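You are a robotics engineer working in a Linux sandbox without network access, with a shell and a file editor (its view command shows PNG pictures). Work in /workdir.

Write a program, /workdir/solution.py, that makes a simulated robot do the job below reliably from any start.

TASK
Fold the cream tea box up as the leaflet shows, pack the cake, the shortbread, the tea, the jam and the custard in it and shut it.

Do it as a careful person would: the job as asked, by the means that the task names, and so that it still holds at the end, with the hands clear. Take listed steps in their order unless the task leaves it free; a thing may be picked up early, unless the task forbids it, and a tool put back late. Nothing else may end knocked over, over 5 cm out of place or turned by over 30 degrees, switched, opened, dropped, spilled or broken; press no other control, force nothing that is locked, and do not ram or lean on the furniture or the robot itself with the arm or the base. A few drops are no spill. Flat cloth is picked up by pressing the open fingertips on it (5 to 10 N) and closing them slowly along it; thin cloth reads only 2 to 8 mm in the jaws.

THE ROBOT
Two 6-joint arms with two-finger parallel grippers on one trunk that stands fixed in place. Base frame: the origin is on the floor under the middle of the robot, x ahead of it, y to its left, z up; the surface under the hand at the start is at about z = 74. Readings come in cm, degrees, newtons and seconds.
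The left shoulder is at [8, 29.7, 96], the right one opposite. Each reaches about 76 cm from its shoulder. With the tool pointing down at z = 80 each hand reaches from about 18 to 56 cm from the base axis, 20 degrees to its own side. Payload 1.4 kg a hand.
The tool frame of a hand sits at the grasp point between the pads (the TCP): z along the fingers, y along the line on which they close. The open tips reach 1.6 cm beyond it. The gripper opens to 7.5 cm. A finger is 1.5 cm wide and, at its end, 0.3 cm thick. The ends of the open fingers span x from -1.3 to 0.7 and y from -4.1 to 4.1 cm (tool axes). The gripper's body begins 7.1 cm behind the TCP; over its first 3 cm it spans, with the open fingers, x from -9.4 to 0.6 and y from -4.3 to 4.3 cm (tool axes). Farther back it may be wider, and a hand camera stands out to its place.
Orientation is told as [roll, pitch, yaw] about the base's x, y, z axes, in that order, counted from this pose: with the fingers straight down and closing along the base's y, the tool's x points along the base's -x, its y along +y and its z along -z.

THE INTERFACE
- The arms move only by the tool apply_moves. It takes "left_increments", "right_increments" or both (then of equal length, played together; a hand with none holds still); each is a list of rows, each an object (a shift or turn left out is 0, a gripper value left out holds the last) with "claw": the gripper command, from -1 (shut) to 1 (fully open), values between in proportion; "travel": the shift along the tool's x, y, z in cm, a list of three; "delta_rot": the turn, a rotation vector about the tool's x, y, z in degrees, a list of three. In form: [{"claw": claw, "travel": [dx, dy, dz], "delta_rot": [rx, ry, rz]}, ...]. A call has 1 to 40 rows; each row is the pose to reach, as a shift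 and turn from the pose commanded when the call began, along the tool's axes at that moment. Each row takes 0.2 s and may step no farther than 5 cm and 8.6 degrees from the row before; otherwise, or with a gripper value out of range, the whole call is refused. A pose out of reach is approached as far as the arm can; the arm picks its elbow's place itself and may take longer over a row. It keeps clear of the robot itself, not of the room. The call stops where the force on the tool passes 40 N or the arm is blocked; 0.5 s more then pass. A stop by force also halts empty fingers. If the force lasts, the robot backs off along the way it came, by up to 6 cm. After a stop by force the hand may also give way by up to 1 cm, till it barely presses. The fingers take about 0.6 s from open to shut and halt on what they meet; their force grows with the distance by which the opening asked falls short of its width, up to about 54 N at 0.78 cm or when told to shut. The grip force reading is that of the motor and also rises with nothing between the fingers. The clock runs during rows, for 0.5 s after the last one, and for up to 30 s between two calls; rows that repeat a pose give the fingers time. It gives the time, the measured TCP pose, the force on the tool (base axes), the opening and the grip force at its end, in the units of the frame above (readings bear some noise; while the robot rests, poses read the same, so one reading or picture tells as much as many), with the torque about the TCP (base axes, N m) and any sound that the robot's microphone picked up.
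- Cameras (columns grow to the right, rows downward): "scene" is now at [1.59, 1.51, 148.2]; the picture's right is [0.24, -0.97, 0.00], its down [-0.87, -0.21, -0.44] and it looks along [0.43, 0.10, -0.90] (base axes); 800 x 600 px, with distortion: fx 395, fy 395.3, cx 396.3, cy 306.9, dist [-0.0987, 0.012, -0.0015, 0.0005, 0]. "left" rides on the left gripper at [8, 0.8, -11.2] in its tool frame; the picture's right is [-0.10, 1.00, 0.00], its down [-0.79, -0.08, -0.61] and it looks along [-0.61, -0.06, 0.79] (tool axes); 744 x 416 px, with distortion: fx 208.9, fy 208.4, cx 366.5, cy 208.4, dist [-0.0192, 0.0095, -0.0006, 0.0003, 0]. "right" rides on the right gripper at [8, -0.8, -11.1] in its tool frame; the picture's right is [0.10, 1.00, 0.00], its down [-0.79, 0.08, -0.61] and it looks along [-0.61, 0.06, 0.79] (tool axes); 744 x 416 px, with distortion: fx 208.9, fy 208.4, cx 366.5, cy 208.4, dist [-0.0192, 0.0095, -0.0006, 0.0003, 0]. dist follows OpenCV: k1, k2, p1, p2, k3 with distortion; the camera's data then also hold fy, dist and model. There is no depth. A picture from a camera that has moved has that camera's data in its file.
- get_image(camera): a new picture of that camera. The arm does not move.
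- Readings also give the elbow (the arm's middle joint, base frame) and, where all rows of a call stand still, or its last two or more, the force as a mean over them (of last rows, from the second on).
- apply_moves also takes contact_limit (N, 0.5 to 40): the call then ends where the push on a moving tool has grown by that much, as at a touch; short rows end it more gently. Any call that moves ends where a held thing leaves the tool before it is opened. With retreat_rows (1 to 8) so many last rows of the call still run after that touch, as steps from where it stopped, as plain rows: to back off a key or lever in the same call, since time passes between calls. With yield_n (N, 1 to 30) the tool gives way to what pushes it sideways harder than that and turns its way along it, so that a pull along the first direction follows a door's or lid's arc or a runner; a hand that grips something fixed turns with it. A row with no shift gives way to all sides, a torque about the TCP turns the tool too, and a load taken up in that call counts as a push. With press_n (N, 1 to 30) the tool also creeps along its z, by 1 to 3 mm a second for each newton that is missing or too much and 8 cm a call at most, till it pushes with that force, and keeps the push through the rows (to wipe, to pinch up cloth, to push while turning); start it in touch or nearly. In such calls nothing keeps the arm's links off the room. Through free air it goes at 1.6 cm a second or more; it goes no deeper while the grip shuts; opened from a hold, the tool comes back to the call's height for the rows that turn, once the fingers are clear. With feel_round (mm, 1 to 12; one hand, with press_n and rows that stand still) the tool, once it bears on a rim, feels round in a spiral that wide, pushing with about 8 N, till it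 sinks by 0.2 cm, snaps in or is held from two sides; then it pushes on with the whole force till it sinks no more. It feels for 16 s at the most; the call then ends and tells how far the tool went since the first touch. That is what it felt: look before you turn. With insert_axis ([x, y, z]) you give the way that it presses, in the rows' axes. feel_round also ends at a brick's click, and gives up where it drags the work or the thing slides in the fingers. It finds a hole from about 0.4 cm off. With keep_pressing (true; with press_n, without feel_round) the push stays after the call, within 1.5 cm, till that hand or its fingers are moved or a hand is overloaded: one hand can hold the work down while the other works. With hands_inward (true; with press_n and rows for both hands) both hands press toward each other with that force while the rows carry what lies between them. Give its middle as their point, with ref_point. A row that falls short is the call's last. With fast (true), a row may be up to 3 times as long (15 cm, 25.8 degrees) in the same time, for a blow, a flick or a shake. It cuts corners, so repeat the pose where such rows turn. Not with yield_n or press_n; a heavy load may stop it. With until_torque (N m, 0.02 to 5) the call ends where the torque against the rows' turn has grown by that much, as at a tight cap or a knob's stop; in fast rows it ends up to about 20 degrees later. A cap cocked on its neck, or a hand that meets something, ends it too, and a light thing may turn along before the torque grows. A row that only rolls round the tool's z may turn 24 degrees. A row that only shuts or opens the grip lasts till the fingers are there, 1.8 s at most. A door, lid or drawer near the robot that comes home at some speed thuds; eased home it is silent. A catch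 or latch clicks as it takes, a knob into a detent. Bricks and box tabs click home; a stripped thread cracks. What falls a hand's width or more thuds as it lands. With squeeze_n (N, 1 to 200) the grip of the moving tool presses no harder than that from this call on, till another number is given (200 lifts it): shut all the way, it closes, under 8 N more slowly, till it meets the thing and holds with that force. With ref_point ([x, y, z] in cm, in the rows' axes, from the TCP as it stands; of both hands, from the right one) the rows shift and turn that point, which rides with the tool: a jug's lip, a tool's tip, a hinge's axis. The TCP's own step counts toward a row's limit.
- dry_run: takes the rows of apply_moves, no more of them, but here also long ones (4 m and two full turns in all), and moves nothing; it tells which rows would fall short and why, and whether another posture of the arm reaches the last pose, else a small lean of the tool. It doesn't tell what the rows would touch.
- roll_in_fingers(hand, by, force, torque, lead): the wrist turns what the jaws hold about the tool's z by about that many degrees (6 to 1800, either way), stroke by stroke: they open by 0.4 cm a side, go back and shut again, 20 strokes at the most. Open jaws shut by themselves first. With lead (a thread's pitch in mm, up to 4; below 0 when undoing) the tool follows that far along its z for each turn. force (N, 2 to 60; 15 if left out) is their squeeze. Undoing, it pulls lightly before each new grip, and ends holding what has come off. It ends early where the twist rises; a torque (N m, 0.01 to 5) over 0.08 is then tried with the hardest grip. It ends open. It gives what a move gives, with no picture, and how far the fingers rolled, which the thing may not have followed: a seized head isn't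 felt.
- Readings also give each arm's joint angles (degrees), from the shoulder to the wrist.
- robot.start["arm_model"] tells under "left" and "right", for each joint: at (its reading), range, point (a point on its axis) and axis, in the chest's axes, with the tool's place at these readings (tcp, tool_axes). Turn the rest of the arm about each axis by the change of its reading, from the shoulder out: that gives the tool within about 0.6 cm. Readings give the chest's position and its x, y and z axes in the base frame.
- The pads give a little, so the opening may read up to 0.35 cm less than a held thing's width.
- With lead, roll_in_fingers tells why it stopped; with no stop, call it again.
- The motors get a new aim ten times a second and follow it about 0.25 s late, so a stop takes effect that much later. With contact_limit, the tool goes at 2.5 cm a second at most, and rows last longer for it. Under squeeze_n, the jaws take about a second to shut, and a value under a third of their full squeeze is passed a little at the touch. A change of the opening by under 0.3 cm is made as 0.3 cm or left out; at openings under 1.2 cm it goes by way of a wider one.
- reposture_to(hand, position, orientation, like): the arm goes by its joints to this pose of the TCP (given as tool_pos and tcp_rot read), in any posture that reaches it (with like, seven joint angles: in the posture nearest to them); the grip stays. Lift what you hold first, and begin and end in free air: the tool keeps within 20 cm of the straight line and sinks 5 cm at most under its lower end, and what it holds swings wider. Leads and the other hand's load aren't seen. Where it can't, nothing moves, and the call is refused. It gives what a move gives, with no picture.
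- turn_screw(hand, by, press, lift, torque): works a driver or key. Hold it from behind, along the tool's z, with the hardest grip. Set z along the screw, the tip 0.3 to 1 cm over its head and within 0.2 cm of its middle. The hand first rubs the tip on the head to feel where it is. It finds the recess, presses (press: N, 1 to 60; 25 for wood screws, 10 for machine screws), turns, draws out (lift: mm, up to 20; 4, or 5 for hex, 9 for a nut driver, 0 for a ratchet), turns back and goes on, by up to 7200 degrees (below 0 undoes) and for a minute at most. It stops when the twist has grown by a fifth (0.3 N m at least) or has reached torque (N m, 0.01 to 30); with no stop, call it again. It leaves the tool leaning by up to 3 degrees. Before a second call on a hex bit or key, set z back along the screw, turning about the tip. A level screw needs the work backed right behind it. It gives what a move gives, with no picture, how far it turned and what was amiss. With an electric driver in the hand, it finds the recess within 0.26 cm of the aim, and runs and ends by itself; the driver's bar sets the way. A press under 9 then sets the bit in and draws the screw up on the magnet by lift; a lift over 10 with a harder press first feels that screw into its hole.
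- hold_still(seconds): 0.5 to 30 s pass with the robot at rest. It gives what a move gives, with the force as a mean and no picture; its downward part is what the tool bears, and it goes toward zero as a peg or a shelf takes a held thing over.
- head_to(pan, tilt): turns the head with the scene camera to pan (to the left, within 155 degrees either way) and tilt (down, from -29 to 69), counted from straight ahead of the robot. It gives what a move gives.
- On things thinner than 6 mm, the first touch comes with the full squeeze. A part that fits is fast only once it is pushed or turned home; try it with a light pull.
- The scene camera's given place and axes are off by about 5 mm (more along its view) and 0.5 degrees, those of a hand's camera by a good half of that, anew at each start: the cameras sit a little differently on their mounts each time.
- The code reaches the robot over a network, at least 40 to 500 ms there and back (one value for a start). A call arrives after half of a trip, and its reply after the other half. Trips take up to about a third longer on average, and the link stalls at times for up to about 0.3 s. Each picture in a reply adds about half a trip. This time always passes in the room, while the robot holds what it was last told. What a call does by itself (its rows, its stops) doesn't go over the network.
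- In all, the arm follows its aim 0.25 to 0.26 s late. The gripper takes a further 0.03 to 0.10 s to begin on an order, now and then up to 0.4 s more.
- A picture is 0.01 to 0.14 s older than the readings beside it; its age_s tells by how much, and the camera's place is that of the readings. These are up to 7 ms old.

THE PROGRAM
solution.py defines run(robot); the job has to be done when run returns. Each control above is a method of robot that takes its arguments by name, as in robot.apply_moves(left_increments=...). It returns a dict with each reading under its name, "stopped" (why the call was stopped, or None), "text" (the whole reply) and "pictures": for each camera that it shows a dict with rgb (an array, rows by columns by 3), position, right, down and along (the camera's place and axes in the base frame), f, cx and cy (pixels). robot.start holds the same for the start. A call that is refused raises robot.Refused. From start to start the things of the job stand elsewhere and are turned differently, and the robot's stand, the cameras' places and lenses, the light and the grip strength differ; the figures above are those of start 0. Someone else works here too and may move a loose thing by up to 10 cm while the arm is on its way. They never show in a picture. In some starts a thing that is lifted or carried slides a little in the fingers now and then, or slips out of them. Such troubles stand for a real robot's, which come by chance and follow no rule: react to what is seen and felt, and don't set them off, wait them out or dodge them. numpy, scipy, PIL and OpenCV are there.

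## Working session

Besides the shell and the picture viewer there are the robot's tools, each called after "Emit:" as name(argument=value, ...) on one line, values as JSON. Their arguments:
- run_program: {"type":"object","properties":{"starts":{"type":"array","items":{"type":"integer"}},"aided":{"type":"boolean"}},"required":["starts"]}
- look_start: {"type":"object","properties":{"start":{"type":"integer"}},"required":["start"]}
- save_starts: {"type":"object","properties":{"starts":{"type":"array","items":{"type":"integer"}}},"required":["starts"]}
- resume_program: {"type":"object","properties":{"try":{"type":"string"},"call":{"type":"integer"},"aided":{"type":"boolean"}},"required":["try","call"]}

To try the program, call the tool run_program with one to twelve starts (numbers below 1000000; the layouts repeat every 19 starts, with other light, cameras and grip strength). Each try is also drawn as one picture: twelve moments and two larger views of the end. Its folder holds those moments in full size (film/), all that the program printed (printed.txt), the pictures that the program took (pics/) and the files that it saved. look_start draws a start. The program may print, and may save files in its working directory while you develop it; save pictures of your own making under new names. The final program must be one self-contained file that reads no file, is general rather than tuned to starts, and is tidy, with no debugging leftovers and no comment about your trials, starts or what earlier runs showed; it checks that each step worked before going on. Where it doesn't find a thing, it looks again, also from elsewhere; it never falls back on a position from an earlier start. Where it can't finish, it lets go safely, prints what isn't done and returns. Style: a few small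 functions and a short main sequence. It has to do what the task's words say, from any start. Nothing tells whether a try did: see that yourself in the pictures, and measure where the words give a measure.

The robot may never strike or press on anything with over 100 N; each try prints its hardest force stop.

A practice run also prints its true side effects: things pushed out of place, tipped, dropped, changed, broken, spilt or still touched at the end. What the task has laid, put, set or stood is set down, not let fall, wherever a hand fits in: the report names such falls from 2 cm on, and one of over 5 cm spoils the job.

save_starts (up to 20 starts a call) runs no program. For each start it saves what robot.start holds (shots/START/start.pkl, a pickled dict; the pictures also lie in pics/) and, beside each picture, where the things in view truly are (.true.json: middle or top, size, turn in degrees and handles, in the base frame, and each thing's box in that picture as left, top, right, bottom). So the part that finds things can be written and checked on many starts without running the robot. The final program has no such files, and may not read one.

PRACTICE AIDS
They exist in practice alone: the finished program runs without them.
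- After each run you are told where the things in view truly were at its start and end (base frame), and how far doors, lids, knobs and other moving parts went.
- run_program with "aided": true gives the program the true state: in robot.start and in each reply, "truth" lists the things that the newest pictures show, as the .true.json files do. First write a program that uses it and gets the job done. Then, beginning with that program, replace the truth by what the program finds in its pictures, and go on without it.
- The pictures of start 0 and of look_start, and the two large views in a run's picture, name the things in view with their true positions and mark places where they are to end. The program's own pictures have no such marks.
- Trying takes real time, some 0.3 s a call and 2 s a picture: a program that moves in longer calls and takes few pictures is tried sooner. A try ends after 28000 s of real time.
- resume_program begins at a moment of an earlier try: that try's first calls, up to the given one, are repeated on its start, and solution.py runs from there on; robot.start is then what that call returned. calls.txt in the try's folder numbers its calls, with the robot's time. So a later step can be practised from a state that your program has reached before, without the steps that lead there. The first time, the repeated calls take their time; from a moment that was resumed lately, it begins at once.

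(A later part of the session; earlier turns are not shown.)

```bash
cd /workdir && wc -l src/*.py && cat src/d_prep.py
```

```text
   219 src/a_geo.py
   508 src/b_see.py
   241 src/c_move.py
   446 src/d_prep.py
    28 src/dbg.py
   135 src/dev.py
   362 src/e_fold.py
    99 src/f_pack.py
    16 src/g_main.py
  2054 total


# ---------------------------------------------------------------- looking and getting ready

PARK = {'left': Way(np.array([25, 45, 98]), frame(DOWN, -X_AXIS)),
        'right': Way(np.array([22, -48, 98]), frame(DOWN, -X_AXIS))}
FINGERS_GIVE = 0.45
CLOSE_IN, FARTHER_OUT = 36.5, 39
FOLDING_Y, PACKING_Y = -11, -1


def park(rig, *hands):
    for hand in hands:
        rig.go(hand, PARK[hand.side]._replace(opening=hand.opening), 18)


def leaning(hand, point, camera=None, opening=0):
    """A waypoint with the fingers as nearly upright as the arm's reach allows, and the camera toward a given side."""
    return hand.leaned(Way(point, frame(DOWN, -hand.outward(point) if camera is None else camera), opening))


def let_go(rig):
    """Opens any pinch and lifts both hands off the work. A hand that is held up tries again after the other."""
    hands = list(rig.hands)
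    for hand in itertools.islice(hands, 5):
        try:
            hand.opening = float(hand.reading('opening'))
            way = hand.aimed()._replace(opening=min(hand.opening + 1.5, OPEN))
            rig.move(hand, [way, hand.raised(way, 12)], 1.5, squeeze_n=200)
        except (Stopped, rig.robot.Refused) as why:
            print(f'The {hand.side} hand was held up on its way out: {why}')
            hand.restart()
            hands.append(hand)


def attempt(rig, task, act):
    """What an action returns. If it is stopped, the hands let go."""
    try:
        return act()
    except Stopped as why:
        print(f'Stopped while trying to {task}: {why}')
        let_go(rig)


def persist(rig, task, act, check, tries=5):
    """Acts until a check finds the task done."""
    for _ in range(tries):
        attempt(rig, task, act)
        if attempt(rig, task, check):
            return
    raise GiveUp(f'could not {task}')


def find_box(rig, names=(), guesses=()):
    """Seeks the box all over the table with the head camera, turning the head if need be."""
    belief = rig.belief
    park(rig, *rig.hands)
    for pan, tilt in ((3, 62), (-15, 62), (3, 50), (20, 62)):
        rig.note(rig.robot.head_to(pan=pan, tilt=tilt))
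        camera = rig.picture('scene')
        pose, match = find_blank(camera, belief.x[Belief.ANGLES])
        if match > 0.3:
            belief.relocate(pose)
            if belief.bears_out([camera], names, guesses):
                return
    raise GiveUp('could not find the box')


def look(rig, hand, names=(), guesses=()):
    """Measures the box anew with the head's and a hand's camera. The named creases may have moved far."""
    belief = rig.belief
    belief.loosen(Belief.POSE, [0.5, 0.5, 0.025])
    belief.loosen(Belief.ANGLES, np.where(np.abs(belief.x[Belief.ANGLES]) > 0.1, 0.025, 0.01) * belief.loose)
    if not belief.bears_out([rig.picture('scene'), rig.picture(hand.side)], names, guesses):
        find_box(rig, names, guesses)


def calibrate(rig, hand, views):
    """Learns an arm's errors from pictures of the flat blank. A view is an offset from the box and a heading."""
    def take(offset, heading):
        point = rig.spot(0, 0) + offset
        rig.go(hand, leaning(hand, point, spin(Z_AXIS, heading) @ -hand.outward(point), OPEN), offset[2])
        cameras.append(rig.picture(hand.side))
        rig.belief.fit(cameras[-1:])

    cameras = []
    for view in views:
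        attempt(rig, 'look at the blank', lambda: take(view[:3], view[3]))
    if len(cameras) > 1:
        rig.belief.fit_fingertips(cameras)


def press(rig, hand, way, newtons, height=9):
    """Sets the fingertips on the card and leaves them pressing."""
    rig.reach(hand, way.shifted(1.2 * Z_AXIS), height)
    rig.move(hand, [way.pressing(push) for push in np.linspace(0, newtons, 7)], 0.35, 2)


def rolled(rig, point, roll):
    """A waypoint for shut fingers, with the hand rolled about the box's X by so many degrees."""
    x = rig.belief.box()[1][:, 0]
    return Way(point, spin(x, roll) @ frame(DOWN, -x))


def hold(rig, hand, x, y, roll, newtons=20):
    """Pins the card to the table, unless the hand is doing that there already."""
    point = rig.spot(x, y, CARD)
    if not hand.torque.any() or np.linalg.norm((hand.where() - point)[:2]) > 1:
        other, side = (rig.right, -1) if hand is rig.left else (rig.left, 1)
        if side * (other.where() - point) @ rig.belief.box()[1][:, 1] < 19:
            rig.go(other, leaning(other, rig.spot(0, y + 24 * side, 12), -X_AXIS, other.opening), 12)
        press(rig, hand, rolled(rig, point, roll), newtons)


def feel(rig, hand, x, y):
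    """Learns how high the fingertips truly are by touching the flat blank."""
    def touch():
        press(rig, hand, leaning(hand, rig.spot(x, y, CARD)), 10, 5)
        miss = rig.belief.fit_touch(hand.side, TABLE + CARD - 0.12)
        rig.rise(hand, 5)
        return miss < 0.4

    for _ in range(4):
        if attempt(rig, 'feel the blank', touch):
            break


def drag_box(rig, goal):
    """Slides the card under both hands' fingertips to a place, and squares it up on the way."""
    def tips():
        return np.array([complex(*hand.where()[:2]) for hand in rig.hands])

    centre, yaw, goal = complex(*rig.belief.x[:2]), rig.belief.x[2], complex(*goal)
    grips = (tips() - centre) * np.exp(-1j * yaw)
    for _ in range(9):
        now, plans = centre + grips * np.exp(1j * yaw), {}
        distance = np.abs(goal + grips - now).max()
        if distance < 0.5:
            break
        share = min(1, 5 / distance)
        steps = centre + share * (goal - centre) + grips * np.exp(1j * yaw * (1 - share)) - now
        headings = steps / np.maximum(np.abs(steps), 0.5)
        for hand, step, heading, roll in zip(rig.hands, steps, headings, (-20, 20)):
            loaded = hand.aimed()._replace(force=np.array([5 * heading.real, 5 * heading.imag, -11]))
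            way = rolled(rig, loaded.point + [step.real, step.imag, 0], roll)._replace(force=loaded.force)
            plans[hand] = hand.rows([loaded]) + hand.rows([way], abs(step) / 5.5 + 0.001)
        rig.play(plans)
        reached = tips() - FINGERS_GIVE * headings
        yaw = np.angle(np.diff(reached) / np.diff(grips))[0]
        centre = (reached - grips * np.exp(1j * yaw)).mean()
        rig.belief.x[Belief.POSE] = centre.real, centre.imag, yaw
    rig.play({hand: hand.rows([hand.aimed()._replace(point=hand.where()).pressing(11)]) for hand in rig.hands})


def slide_box(rig, goal, lead):
    """Brings the box to a place, square to the robot, with the left hand at Y = lead."""
    def there():
        return (np.abs(rig.belief.x[Belief.POSE] - [*goal, 0]) < [0.9, 1.5, 0.06]).all()

    def act():
        for hand, y, roll in zip(rig.hands, (lead, lead - 21), (-20, 20)):
            hold(rig, hand, np.clip(35 - rig.spot(0, y)[0], -5, 5), y, roll, 11)
        rig.belief.loosen(Belief.POSE, [0.7, 0.7, 0.04])
        if np.linalg.norm(rig.belief.x[:2] - goal) < 4:
            drag_box(rig, np.add(goal, [0, -4]))  # card that only turns slips under the fingers
        drag_box(rig, goal)
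        for hand in rig.hands:
            rig.rise(hand, 9)

    def check():
        park(rig, rig.left)
        look(rig, rig.right)
        return there()

    if not there():
        persist(rig, 'slide the box into place', act, check, 8)


# ---------------------------------------------------------------- moving treats

GRASP_HEIGHT, FINGER_ROOM = 0.45, 0.35
CLEAR_OF_BOX, CLEAR_OF_CHEST, UPRIGHT_REACH = 18.5, 26.5, 46
CHEST_RIM, CHEST_MARGIN = (13.6, 83.9 - TABLE), 2.5
INSIDE_WALLS = (9.35, 7.4)


def locate(rig, treat, camera=None):
    """Finds a treat with the head camera, else with the left hand's from above several places. False if it can't."""
    def from_above(place):
        rig.go(hand, leaning(hand, np.r_[place, TABLE + 18], None, OPEN), 18)
        return find_treat(rig.picture(hand.side), treat)

    hand = rig.left
    if camera is None:
        park(rig, hand)
    pose = find_treat(camera or rig.picture('scene'), treat)
    for place in ((30, 28), (44, 28), (44, 12), (30, 12), (36, -2), (45, -1)):
        if pose is None:
            pose = attempt(rig, f'look for the {treat.name}', lambda: from_above(place))
    if pose is not None:
        rig.treats[treat] = pose
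    return pose is not None


def seek(rig, treat, camera=None):
    if not locate(rig, treat, camera):
        raise GiveUp(f'could not find the {treat.name}')


def inset(rig, points):
    """How far points lie inside the box's walls, seen from above."""
    origin, axes = rig.belief.box()
    return (INSIDE_WALLS - np.abs((points[..., :2] - origin[:2]) @ axes[:2, :2])).min(-1)


def is_boxed(rig, treat):
    return rig.belief.angle('front') > 45 and inset(rig, rig.treats[treat]) > 0


def foot(rig, treat):
    """The middle of a treat's underside."""
    return np.r_[rig.treats[treat][:2], TABLE + CARD * (inset(rig, rig.treats[treat]) > 0)]


@functools.cache
def hand_points(opening):
    return np.vstack([part + k * (np.roll(part, shift, 0) - part)
                      for part in hand_shape(opening) for shift in (1, 2, 4) for k in (0, 0.33, 0.67)])


def hand_at(way):
    """Points all over the hand at a waypoint, with their heights counted from the table."""
    return hand_points(way.opening) @ way.axes.T + way.tcp() - TABLE * Z_AXIS


def chest_room(way):
    """How far the hand, coming down to a waypoint, stays from the robot's chest."""
    return np.hypot(*np.maximum(hand_at(way)[:, ::2] - CHEST_RIM, 0).T).min() - CHEST_MARGIN


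def nearest_treat(rig, way, but):
    """How near the hand at a waypoint comes to any treat but one, and to which."""
    def distance(treat):
        pose = rig.treats[treat]
        local = np.abs((points - [*pose[:2], 0]) @ turn(Z_AXIS * pose[2]))
        return np.linalg.norm(np.maximum(local - np.multiply(treat.size, [0.5, 0.5, 1]), 0), axis=1).min()

    points = hand_at(way)
    return min((distance(treat), treat) for treat in rig.treats if treat != but)


def crowding(rig, way, treat):
    """How much room the hand lacks, coming down to a treat: to the chest, the table, the box and the other treats."""
    points, apart = hand_at(way), nearest_treat(rig, way, treat)[0]
    room = [chest_room(way), points[hand_points(way.opening)[:, 2] < 0, 2].min() - 0.5, apart]
    if rig.belief.angle('front') > 45:
        insets = inset(rig, points[points[:, 2] < 6])
        room.append(insets.min() if is_boxed(rig, treat) else -1 - insets.max())
    return max(0, 1.5 - min(room)) + 2 * (apart < FINGER_ROOM)


def straddles(rig, hand, treat, any_way):
    """Waypoints at which the fingers are on both sides of a treat, each with a measure of its awkwardness."""
    point = foot(rig, treat) + GRASP_HEIGHT * Z_AXIS
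    out = hand.outward(point)
    step, rolls = (15, [0]) if treat.is_round() else (90 if any_way else 180, range(-21, 22, 3))
    for heading in range(0, 360, step):
        along, across = (turn(Z_AXIS * rig.treats[treat][2]) @ spin(Z_AXIS, heading)).T[:2]
        width = treat.size[heading % 180 == 0]
        if along @ out > -0.35 and width < 6.8:
            for pitch, roll in np.radians(list(itertools.product(range(-24, 53, 3), rolls))):
                axes = frame(DOWN + np.tan(pitch) * along + np.tan(roll) * across, -along)
                lean = abs(pitch) + 2.2 * abs(roll)
                for opening in {OPEN, min(OPEN, width + 1.3)}:
                    tightness = 0.45 / (opening - width)
                    yield lean + tightness - 0.1 * along @ out, Way(point + 0.75 * lean * Z_AXIS, axes, opening)


def grasp(rig, hand, treat, any_way=False):
    """The least awkward and least crowded waypoint for closing on a treat, or None if all are out of reach."""
    best = np.inf, None
    for cost, way in sorted(straddles(rig, hand, treat, any_way), key=lambda choice: choice[0]):
        if cost < best[0]:
            cost += crowding(rig, way, treat)
            if cost < best[0] and hand.solve(way.shifted(1.5 * hand.outward(way.point))) is not None:
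                best = cost, way
    return best[1]


def nudge(rig, hand, treat):
    """Pushes a far treat's end, so that it turns lengthwise to the arm."""
    pose = rig.treats[treat]
    middle = np.r_[pose[:2], TABLE + 0.9]
    out = hand.outward(middle)
    along, across = (axis * np.sign(axis @ out) for axis in turn(Z_AXIS * pose[2]).T[:2])
    end = middle + along * (treat.size[0] / 2 - 1.2) - across * treat.size[1] / 2
    way = leaning(hand, end + 2.5 * across, np.cross(Z_AXIS, out))
    rig.reach(hand, way.shifted(3 * Z_AXIS - 4.5 * across))
    rig.trace(hand, [way.shifted(-k * across) for k in (4.5, 3, 1.5, 0, 2)], 1)


def close_look(rig, hand, treat, any_way):
    """Looks at a treat and its neighbours from just above it. Returns the waypoint for closing on it."""
    way = grasp(rig, hand, treat, any_way)
    if way:
        rig.reach(hand, way._replace(opening=OPEN).shifted((6 if is_boxed(rig, treat) else 3.8) * Z_AXIS), 8)
        camera, expected = rig.picture(hand.side), rig.treats[treat]
        seen = {other: find_treat(camera, other, pose) for other, pose in rig.treats.items()
                if np.linalg.norm((pose - expected)[:2]) < 8}
        if seen[treat] is None and not is_boxed(rig, treat):
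            raise Stopped(f'the {treat.name} is not where it was seen')
        rig.treats.update((other, pose) for other, pose in seen.items() if pose is not None)
        way = grasp(rig, hand, treat, any_way)
    if not way:
        nudge(rig, hand, treat)
        raise Stopped(f'the {treat.name} had to be turned first')
    return way


def pick(rig, hand, treat, any_way):
    """Closes on a treat, after moving a neighbour that is in the way. Returns that waypoint, for the treat's foot."""
    way = close_look(rig, hand, treat, any_way)
    apart, neighbour = nearest_treat(rig, way, treat)
    if apart < FINGER_ROOM and not any_way and not is_boxed(rig, neighbour):
        set_aside(rig, neighbour, any_way=True)
        way = close_look(rig, hand, treat, any_way)
    rig.reach(hand, way.shifted((5.5 if is_boxed(rig, treat) else 3.5) * Z_AXIS), 0)
    rig.trace(hand, [way.shifted(k * Z_AXIS) for k in (1.5, 0)], 1)
    if (hand.where() - way.point)[2] > 0.6:
        raise Stopped(f'a finger is held up beside the {treat.name}')
    hand.opening = 0
    rig.move(hand, [way._replace(opening=0)], rest=8, squeeze_n=treat.squeeze)
    along, miss = unit(way.axes[:, 0] * [1, 1, 0]), foot(rig, treat) - hand.where()
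    return Way(foot(rig, treat), way.axes, 0, TIP + way.axes.T @ (along * (along @ miss) + Z_AXIS * miss[2]))


def put(rig, hand, way, height, gate=None):
    """Carries what the fingers hold at a height, straight on from a gate if one is given, and sets it down."""
    def held():
        if hand.reading('opening') < 1.2:
            raise Lost('the fingers are empty')

    def above(point, z):
        return way._replace(point=np.r_[point[:2], z])

    held()
    rig.move(hand, [hand.raised(hand.aimed(way.on), height)])
    held()
    rig.reach(hand, above(way.point if gate is None else gate, TABLE + height), height)
    if gate is not None:
        held()
        rig.move(hand, [above(way.point, TABLE + height)])
    for over in (3.2, 1.8, 0.7, -0.1):
        held()
        rig.trace(hand, [way.shifted(over * Z_AXIS)])
        if (hand.where(way.on) - way.point)[2] > over + 1.2:
            raise Stopped('something is in the way underneath')
    held()
    hand.opening = float(hand.reading('opening'))
    way = way._replace(opening=hand.opening + 0.9)
    rig.move(hand, [way], rest=3)
    rig.move(hand, [way.shifted(3 * Z_AXIS), hand.raised(way, height + 1)], 1.5, squeeze_n=200)


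def move_treat(rig, treat, route, height, any_way=False):
    """Takes a treat to the waypoint and by the gate that `route` gives for its grasp. If stopped, takes it back."""
    start = pick(rig, rig.left, treat, any_way)
    goal, gate = route(start)
    try:
        put(rig, rig.left, goal, height, gate)
    except Stopped as why:
        if not isinstance(why, Lost):
            put(rig, rig.left, start, height + 1)
        raise
    swing = rotvec_of(goal.axes @ start.axes.T)[2]
    rig.treats[treat] = np.r_[goal.point[:2], rig.treats[treat][2] + swing]
    return True


def turned_to(way, point, camera):
    """A waypoint moved to a point and swung round, so that the camera is toward a given side."""
    return way._replace(point=point, axes=frame(DOWN, camera) @ frame(DOWN, way.axes[:, 0]).T @ way.axes)


def table_room(camera):
    """For each cell of a 1 cm grid, how far it lies inside the table's edge."""
    wood = table_map(camera, likeness(camera, *WOOD_COLOUR), 1, 0) > 0.5
    wood = cv2.morphologyEx(wood.astype(np.uint8), cv2.MORPH_OPEN, np.ones((3, 3)))
    table = max(cv2.findContours(wood, cv2.RETR_EXTERNAL, cv2.CHAIN_APPROX_SIMPLE)[0], key=cv2.contourArea)
    return cv2.distanceTransform(cv2.fillConvexPoly(0 * wood, cv2.convexHull(table), 1), cv2.DIST_L2, 5)


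def is_handy(rig, places, margin=0):
    """Whether treats at these places are clear of the work on the box, and in reach of the upright left hand."""
    reach = np.linalg.norm(places - rig.left.chain.points[0, :2], axis=-1)
    return (places - margin > (CLEAR_OF_CHEST, CLEAR_OF_BOX)).all(-1) & (reach < UPRIGHT_REACH - margin)


def set_aside(rig, treat, any_way=False):
    """Moves a treat to a handy place on the table, well apart from the others. A leaning hand needs a far one."""
    def route(way):
        hand, places = rig.left, table_grid(1, 0)
        places = places[(rig.table > 4.5) & is_handy(rig, places[..., :2], 1.5)]
        others = np.array([pose[:2] for other, pose in rig.treats.items() if other != treat])
        apart = np.linalg.norm(places[:, None, :2] - others, axis=2).min(1)
        merit = 20 * np.minimum(apart, 9) + places[:, 0] * np.sign(way.axes[2, 2] + 0.95) - np.abs(places[:, 1] - 30)
        for place in places[np.argsort(-merit)]:
            goal = turned_to(way, place, -hand.outward(place))
            if chest_room(goal) > 1.5 and all(hand.solve(goal.shifted(k * Z_AXIS)) is not None for k in (0, 5)):
                return goal, None
        return way, None

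    move_treat(rig, treat, route, 3.8, any_way)


def clear_the_way(rig, treats=TREATS):
    """Finds treats, and sets aside those that are in the way of the work or too far off to be packed."""
    def is_fine(treat):
        return is_handy(rig, rig.treats[treat][:2]) or is_boxed(rig, treat)

    park(rig, rig.left)
    camera, shoulder = rig.picture('scene'), rig.left.chain.points[0, :2]
    rig.table = table_room(camera)
    for treat in treats:
        seek(rig, treat, camera)
    for treat in sorted(treats, key=lambda treat: np.linalg.norm(rig.treats[treat][:2] - shoulder)):
        if not is_fine(treat):
            persist(rig, f'set the {treat.name} aside', lambda: set_aside(rig, treat),
                    lambda: seek(rig, treat) or is_fine(treat), 6)


def get_ready(rig):
    """Finds the blank, learns the arms' errors, makes room and slides the blank to where both hands reach it."""
    find_box(rig)
    calibrate(rig, rig.right, [(0, -6, 12, 0), (0, -10, 6, 60), (0, -12, 6, -60), (0, 0, 5, 0)])
    park(rig, rig.right)
    calibrate(rig, rig.left, [(0, 18, 12, 0), (-2, 16, 6, 60), (0, 14, 6, -50)])
    clear_the_way(rig)
    slide_box(rig, (CLOSE_IN, FOLDING_Y), 11)
    calibrate(rig, rig.right, [(6, -4, 4, 0), (-3, 4, 4, 70), (2, -14, 5, 70), (-3, -22, 5, -70)])
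    for x, y in ((0, -20), (0, -3)):
        feel(rig, rig.right, x, y)
    park(rig, rig.right)
    calibrate(rig, rig.left, [(5, 12, 5, -70), (-4, 8, 5, 70), (-4, 4, 4, 0)])
    feel(rig, rig.left, 0, 11)
    look(rig, rig.left)
```

```bash
cd /workdir && cat src/c_move.py
```

```text
# ---------------------------------------------------------------- motion

class Way(NamedTuple):
    """A waypoint: the tool's point `on` is to be at `point`, and to push with `force` there."""
    point: np.ndarray
    axes: np.ndarray
    opening: float = 0
    on: np.ndarray = TIP
    force: np.ndarray = np.zeros(3)

    def tcp(self):
        return self.point - self.axes @ self.on

    def shifted(self, shift):
        return self._replace(point=self.point + shift)

    def pressing(self, newtons):
        return self._replace(force=-newtons * Z_AXIS)


class Hand:
    """Turns waypoints into rows, allowing for the joints' errors, friction and softness."""
    STIFFNESS = np.array([8000, 8000, 8000, 1800, 1600, 1600])
    FRICTION = np.radians([0.28, 1.05, 0.75, 0.7, 0.65, 0.62])

    def __init__(self, belief, side):
        self.belief, self.side, self.chain = belief, side, belief.chains[side]
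        self.opening, self.sag, self.trim = OPEN, np.zeros(6), np.zeros(6)
        self.restart()

    def restart(self):
        """Plans on from the measured pose."""
        self.lose_track()
        self.aim = self.command = self.belief.joints[self.side]
        self.drag, self.torque = np.zeros(6), np.zeros(6)
        self.commit()

    def commit(self):
        """Notes that all that was planned has been played."""
        self.played = self.aim, self.command, self.drag, self.torque, self.opening

    def out_of_reach(self, way):
        """Drops what was planned and not played, and returns the exception that says why."""
        self.aim, self.command, self.drag, self.torque, self.opening = self.played
        return Stopped(f'the {self.side} hand cannot reach {way.point.round()}')

    def lose_track(self):
        """The robot counts the next rows from about the measured pose."""
        self.sent, self.lost = (self.reading('tool_pos'), tool_axes(self.reading('tcp_rot')), self.opening), True

    def bridge(self, row):
        """Rows from the pose last sent to another row."""
        (pos, rot, _), (end, axes, opening) = self.sent, row
        swing = rotvec_of(rot.T @ axes)
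        count = int(max(np.linalg.norm(end - pos) / 2, np.linalg.norm(swing) / 0.1)) + 1
        return [(pos + k * (end - pos), rot @ turn(swing * k), opening) for k in np.arange(1, count + 1) / count]

    def reading(self, name):
        return np.array(self.belief.readings[f'{self.side}_{name}'])

    def where(self, on=TIP):
        tcp, tool = self.belief.arm(self.side)[:2]
        return tcp + tool @ on

    def outward(self, point):
        return unit((point - self.chain.points[0]) * [1, 1, 0])

    def aimed(self, on=TIP):
        """The waypoint at which the hand is meant to be now."""
        tcp, tool = self.chain.forward(self.aim + self.belief.joint_error(self.side))[:2]
        return Way(tcp + tool @ on, tool, self.opening, on)

    def solve(self, way, near=None):
        """The joint readings for a waypoint, or None where it is out of reach."""
        error = self.belief.joint_error(self.side)
        seed = self.chain.guess(way.tcp(), way.axes) if near is None else near + error
        q, miss = self.chain.inverse(way.tcp(), way.axes, seed, error)
        return q - error if miss < 0.3 else None

    def leaned(self, way):
        """A waypoint with the fingers leaning away from the shoulder by as much as the arm's reach demands."""
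        out = self.outward(way.point)
        for lean in np.arange(0, 56, 2):
            leaning = way._replace(axes=spin(np.cross(DOWN, out), lean) @ way.axes)
            if self.solve(leaning.shifted(1.5 * out)) is not None:
                return leaning
        raise self.out_of_reach(way)

    def step(self, q, torque, opening, pace):
        """Rows that take the arm to the joint readings q, loaded with a torque."""
        self.drag = np.clip(self.drag + (q - self.aim) / 0.003, -1, 1)
        command = q + self.sag + self.trim + self.drag * self.FRICTION + torque / self.STIFFNESS
        command = np.clip(command, self.chain.low, self.chain.high)
        for count in itertools.count(1):
            shares = np.linspace(0, 1, count + 1)
            poses = [self.chain.forward(self.command + k * (command - self.command))[:2] for k in shares]
            if all(np.linalg.norm(b[0] - a[0]) < pace and np.trace(a[1].T @ b[1]) > 1 + 2 * np.cos(0.14)
                   for a, b in zip(poses, poses[1:])):
                break
        rows = [(*pose, self.opening + k * (opening - self.opening)) for pose, k in zip(poses[1:], shares[1:])]
        self.aim, self.command, self.torque, self.opening = q, command, torque, opening
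        return rows

    def rows(self, ways, pace=2.5):
        """Rows along straight lines through waypoints, each of about `pace` cm at the most."""
        rows = []
        for way in map(self.leaned, ways):
            now, torque = self.aimed(), self.torque
            start, swing = now.tcp() + now.axes @ way.on, rotvec_of(now.axes.T @ way.axes)
            count = int(max(np.linalg.norm(way.point - start) / pace, np.linalg.norm(swing) / 0.1,
                            abs(way.opening - now.opening) / 1.5)) + 1
            for k in np.arange(1, count + 1) / count:
                between = way._replace(point=start + k * (way.point - start), axes=now.axes @ turn(swing * k))
                q = self.solve(between, self.aim)
                if q is None:
                    raise self.out_of_reach(way)
                joints, axes = self.chain.forward(q + self.belief.joint_error(self.side))[2:]
                load = (np.cross(between.point - joints, way.force) * axes).sum(1)
                rows += self.step(q, torque + k * (load - torque), now.opening + k * (way.opening - now.opening), 4.5)
        return rows

    def raised(self, way, height):
        """A waypoint lifted to a height over the table, and drawn in as far as the reach demands."""
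        high = way.pressing(0).shifted(Z_AXIS * max(0, TABLE + height - way.point[2]))
        for pull in range(20):
            if self.solve(high.shifted((1.5 - pull) * self.outward(way.point))) is not None:
                return high.shifted(-pull * self.outward(way.point))
        raise self.out_of_reach(way)

    def travel(self, way, height):
        """Rows that rise to a height, swing across and come down to a waypoint."""
        self.trim, way = np.zeros(6), self.leaned(way)
        rows = self.rows([self.raised(self.aimed(way.on), height)], 3.5)
        return rows + self.step(self.solve(self.raised(way, height)), np.zeros(6), way.opening, 4.5) + self.rows([way])

    def correct(self):
        """Lets the next rows take out what the hand is off its aim."""
        joints = self.belief.joints[self.side]
        error = self.aim - joints
        self.trim = np.clip(self.trim + error * np.where(error * self.drag > 0, 0.9, 0.4), -0.03, 0.03)
        self.aim = joints

    def increments(self, rows):
        pos, rot, _ = self.sent
        return [{'claw': float(np.clip(2 * opening / OPEN - 1, -1, 1)), 'travel': (rot.T @ (p - pos)).tolist(),
                 'delta_rot': np.degrees(rotvec_of(rot.T @ r)).tolist()} for p, r, opening in rows]


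class Rig:
    """The robot with both hands and all that is known of the scene."""

    def __init__(self, robot):
        self.robot, self.belief = robot, Belief(robot.start)
        self.left, self.right = self.hands = Hand(self.belief, 'left'), Hand(self.belief, 'right')
        self.clicks, self.treats, self.table = 0, {}, None

    def listen(self, reply):
        self.clicks += sum(heard.count('click') for heard in re.findall('heard: .*', reply['text']))
        return reply

    def note(self, reply):
        self.belief.note(reply)
        return self.listen(reply)

    def play(self, plans, **options):
        """Plays each hand's rows together, and goes on where the robot stops because something left a pinch."""
        while any(plans.values()):
            length = min(40, max(map(len, plans.values())))
            part = {hand: (rows + (rows or [hand.sent])[-1:] * length)[:length] for hand, rows in plans.items()}
            reply = self.note(self.robot.apply_moves(
                **{hand.side + '_increments': hand.increments(rows) for hand, rows in part.items()}, **options))
            slip = re.search(r'row (\d+).*left the tool', reply['text'])
            if 'out of reach' in reply['text'] or reply['stopped'] and not slip:
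                for hand in self.hands:
                    hand.restart()
                raise Stopped(reply['stopped'] or 'out of reach')
            done = int(slip[1]) if slip else length
            for hand, rows in part.items():
                hand.sent, plans[hand] = rows[done - 1], plans[hand][done:]
            for hand in self.hands if slip else ():
                row = hand.sent
                hand.lose_track()
                plans[hand] = hand.bridge(row) + plans.get(hand, [])
        for hand in plans:
            hand.commit()

    def move(self, hand, ways, pace=2.5, rest=0, **options):
        rows = hand.rows(ways, pace)
        self.play({hand: rows + rows[-1:] * rest}, **options)

    def resync(self, hand):
        """Gives a hand in free air a pose outright, so that its rows count from a pose that is known."""
        position, orientation = hand.reading('tool_pos') + 0.5 * Z_AXIS, hand.reading('tcp_rot')
        self.note(self.robot.reposture_to(hand=hand.side, position=position.tolist(), orientation=orientation.tolist()))
        hand.restart()
        hand.sent, hand.lost = (position, tool_axes(orientation), hand.opening), False
        hand.command = hand.chain.inverse(*hand.sent[:2], hand.command, 0)[0]
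        hand.commit()

    def rise(self, hand, height):
        self.move(hand, [hand.aimed(), hand.raised(hand.aimed(), height)])

    def go(self, hand, way, height=9):
        """Travels through free air, and learns there how far the joints sag."""
        if hand.lost:
            self.rise(hand, height)
            self.resync(hand)
        self.play({hand: hand.travel(way, height)})
        hand.sag += 0.25 * np.clip(hand.aim - self.belief.joints[hand.side], -0.02, 0.02)

    def settle(self, hand, way, within=0.25):
        """Brings the hand to a waypoint nearby, correcting until it is there."""
        for _ in range(4):
            if np.linalg.norm(way.point - hand.where(way.on)) < within:
                break
            hand.correct()
            self.move(hand, [way], 1)

    def reach(self, hand, way, height=9):
        self.go(hand, way, height)
        self.settle(hand, way)

    def trace(self, hand, ways, each=2, pace=1.5, **options):
        """Follows waypoints closely, correcting after every few."""
        for first in range(0, len(ways), each):
            hand.correct()
            self.move(hand, ways[first:first + each], pace, **options)

    def wait(self, seconds):
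        for left in np.arange(seconds, 0.4, -30):
            self.note(self.robot.hold_still(seconds=float(min(left, 30))))

    def picture(self, name):
        return self.belief.view(name, self.listen(self.robot.get_image(camera=name))['pictures'][name])

    def spot(self, x, y, z=0):
        """A point given in the box's frame."""
        origin, axes = self.belief.box()
        return origin + axes @ [x, y, z]
```

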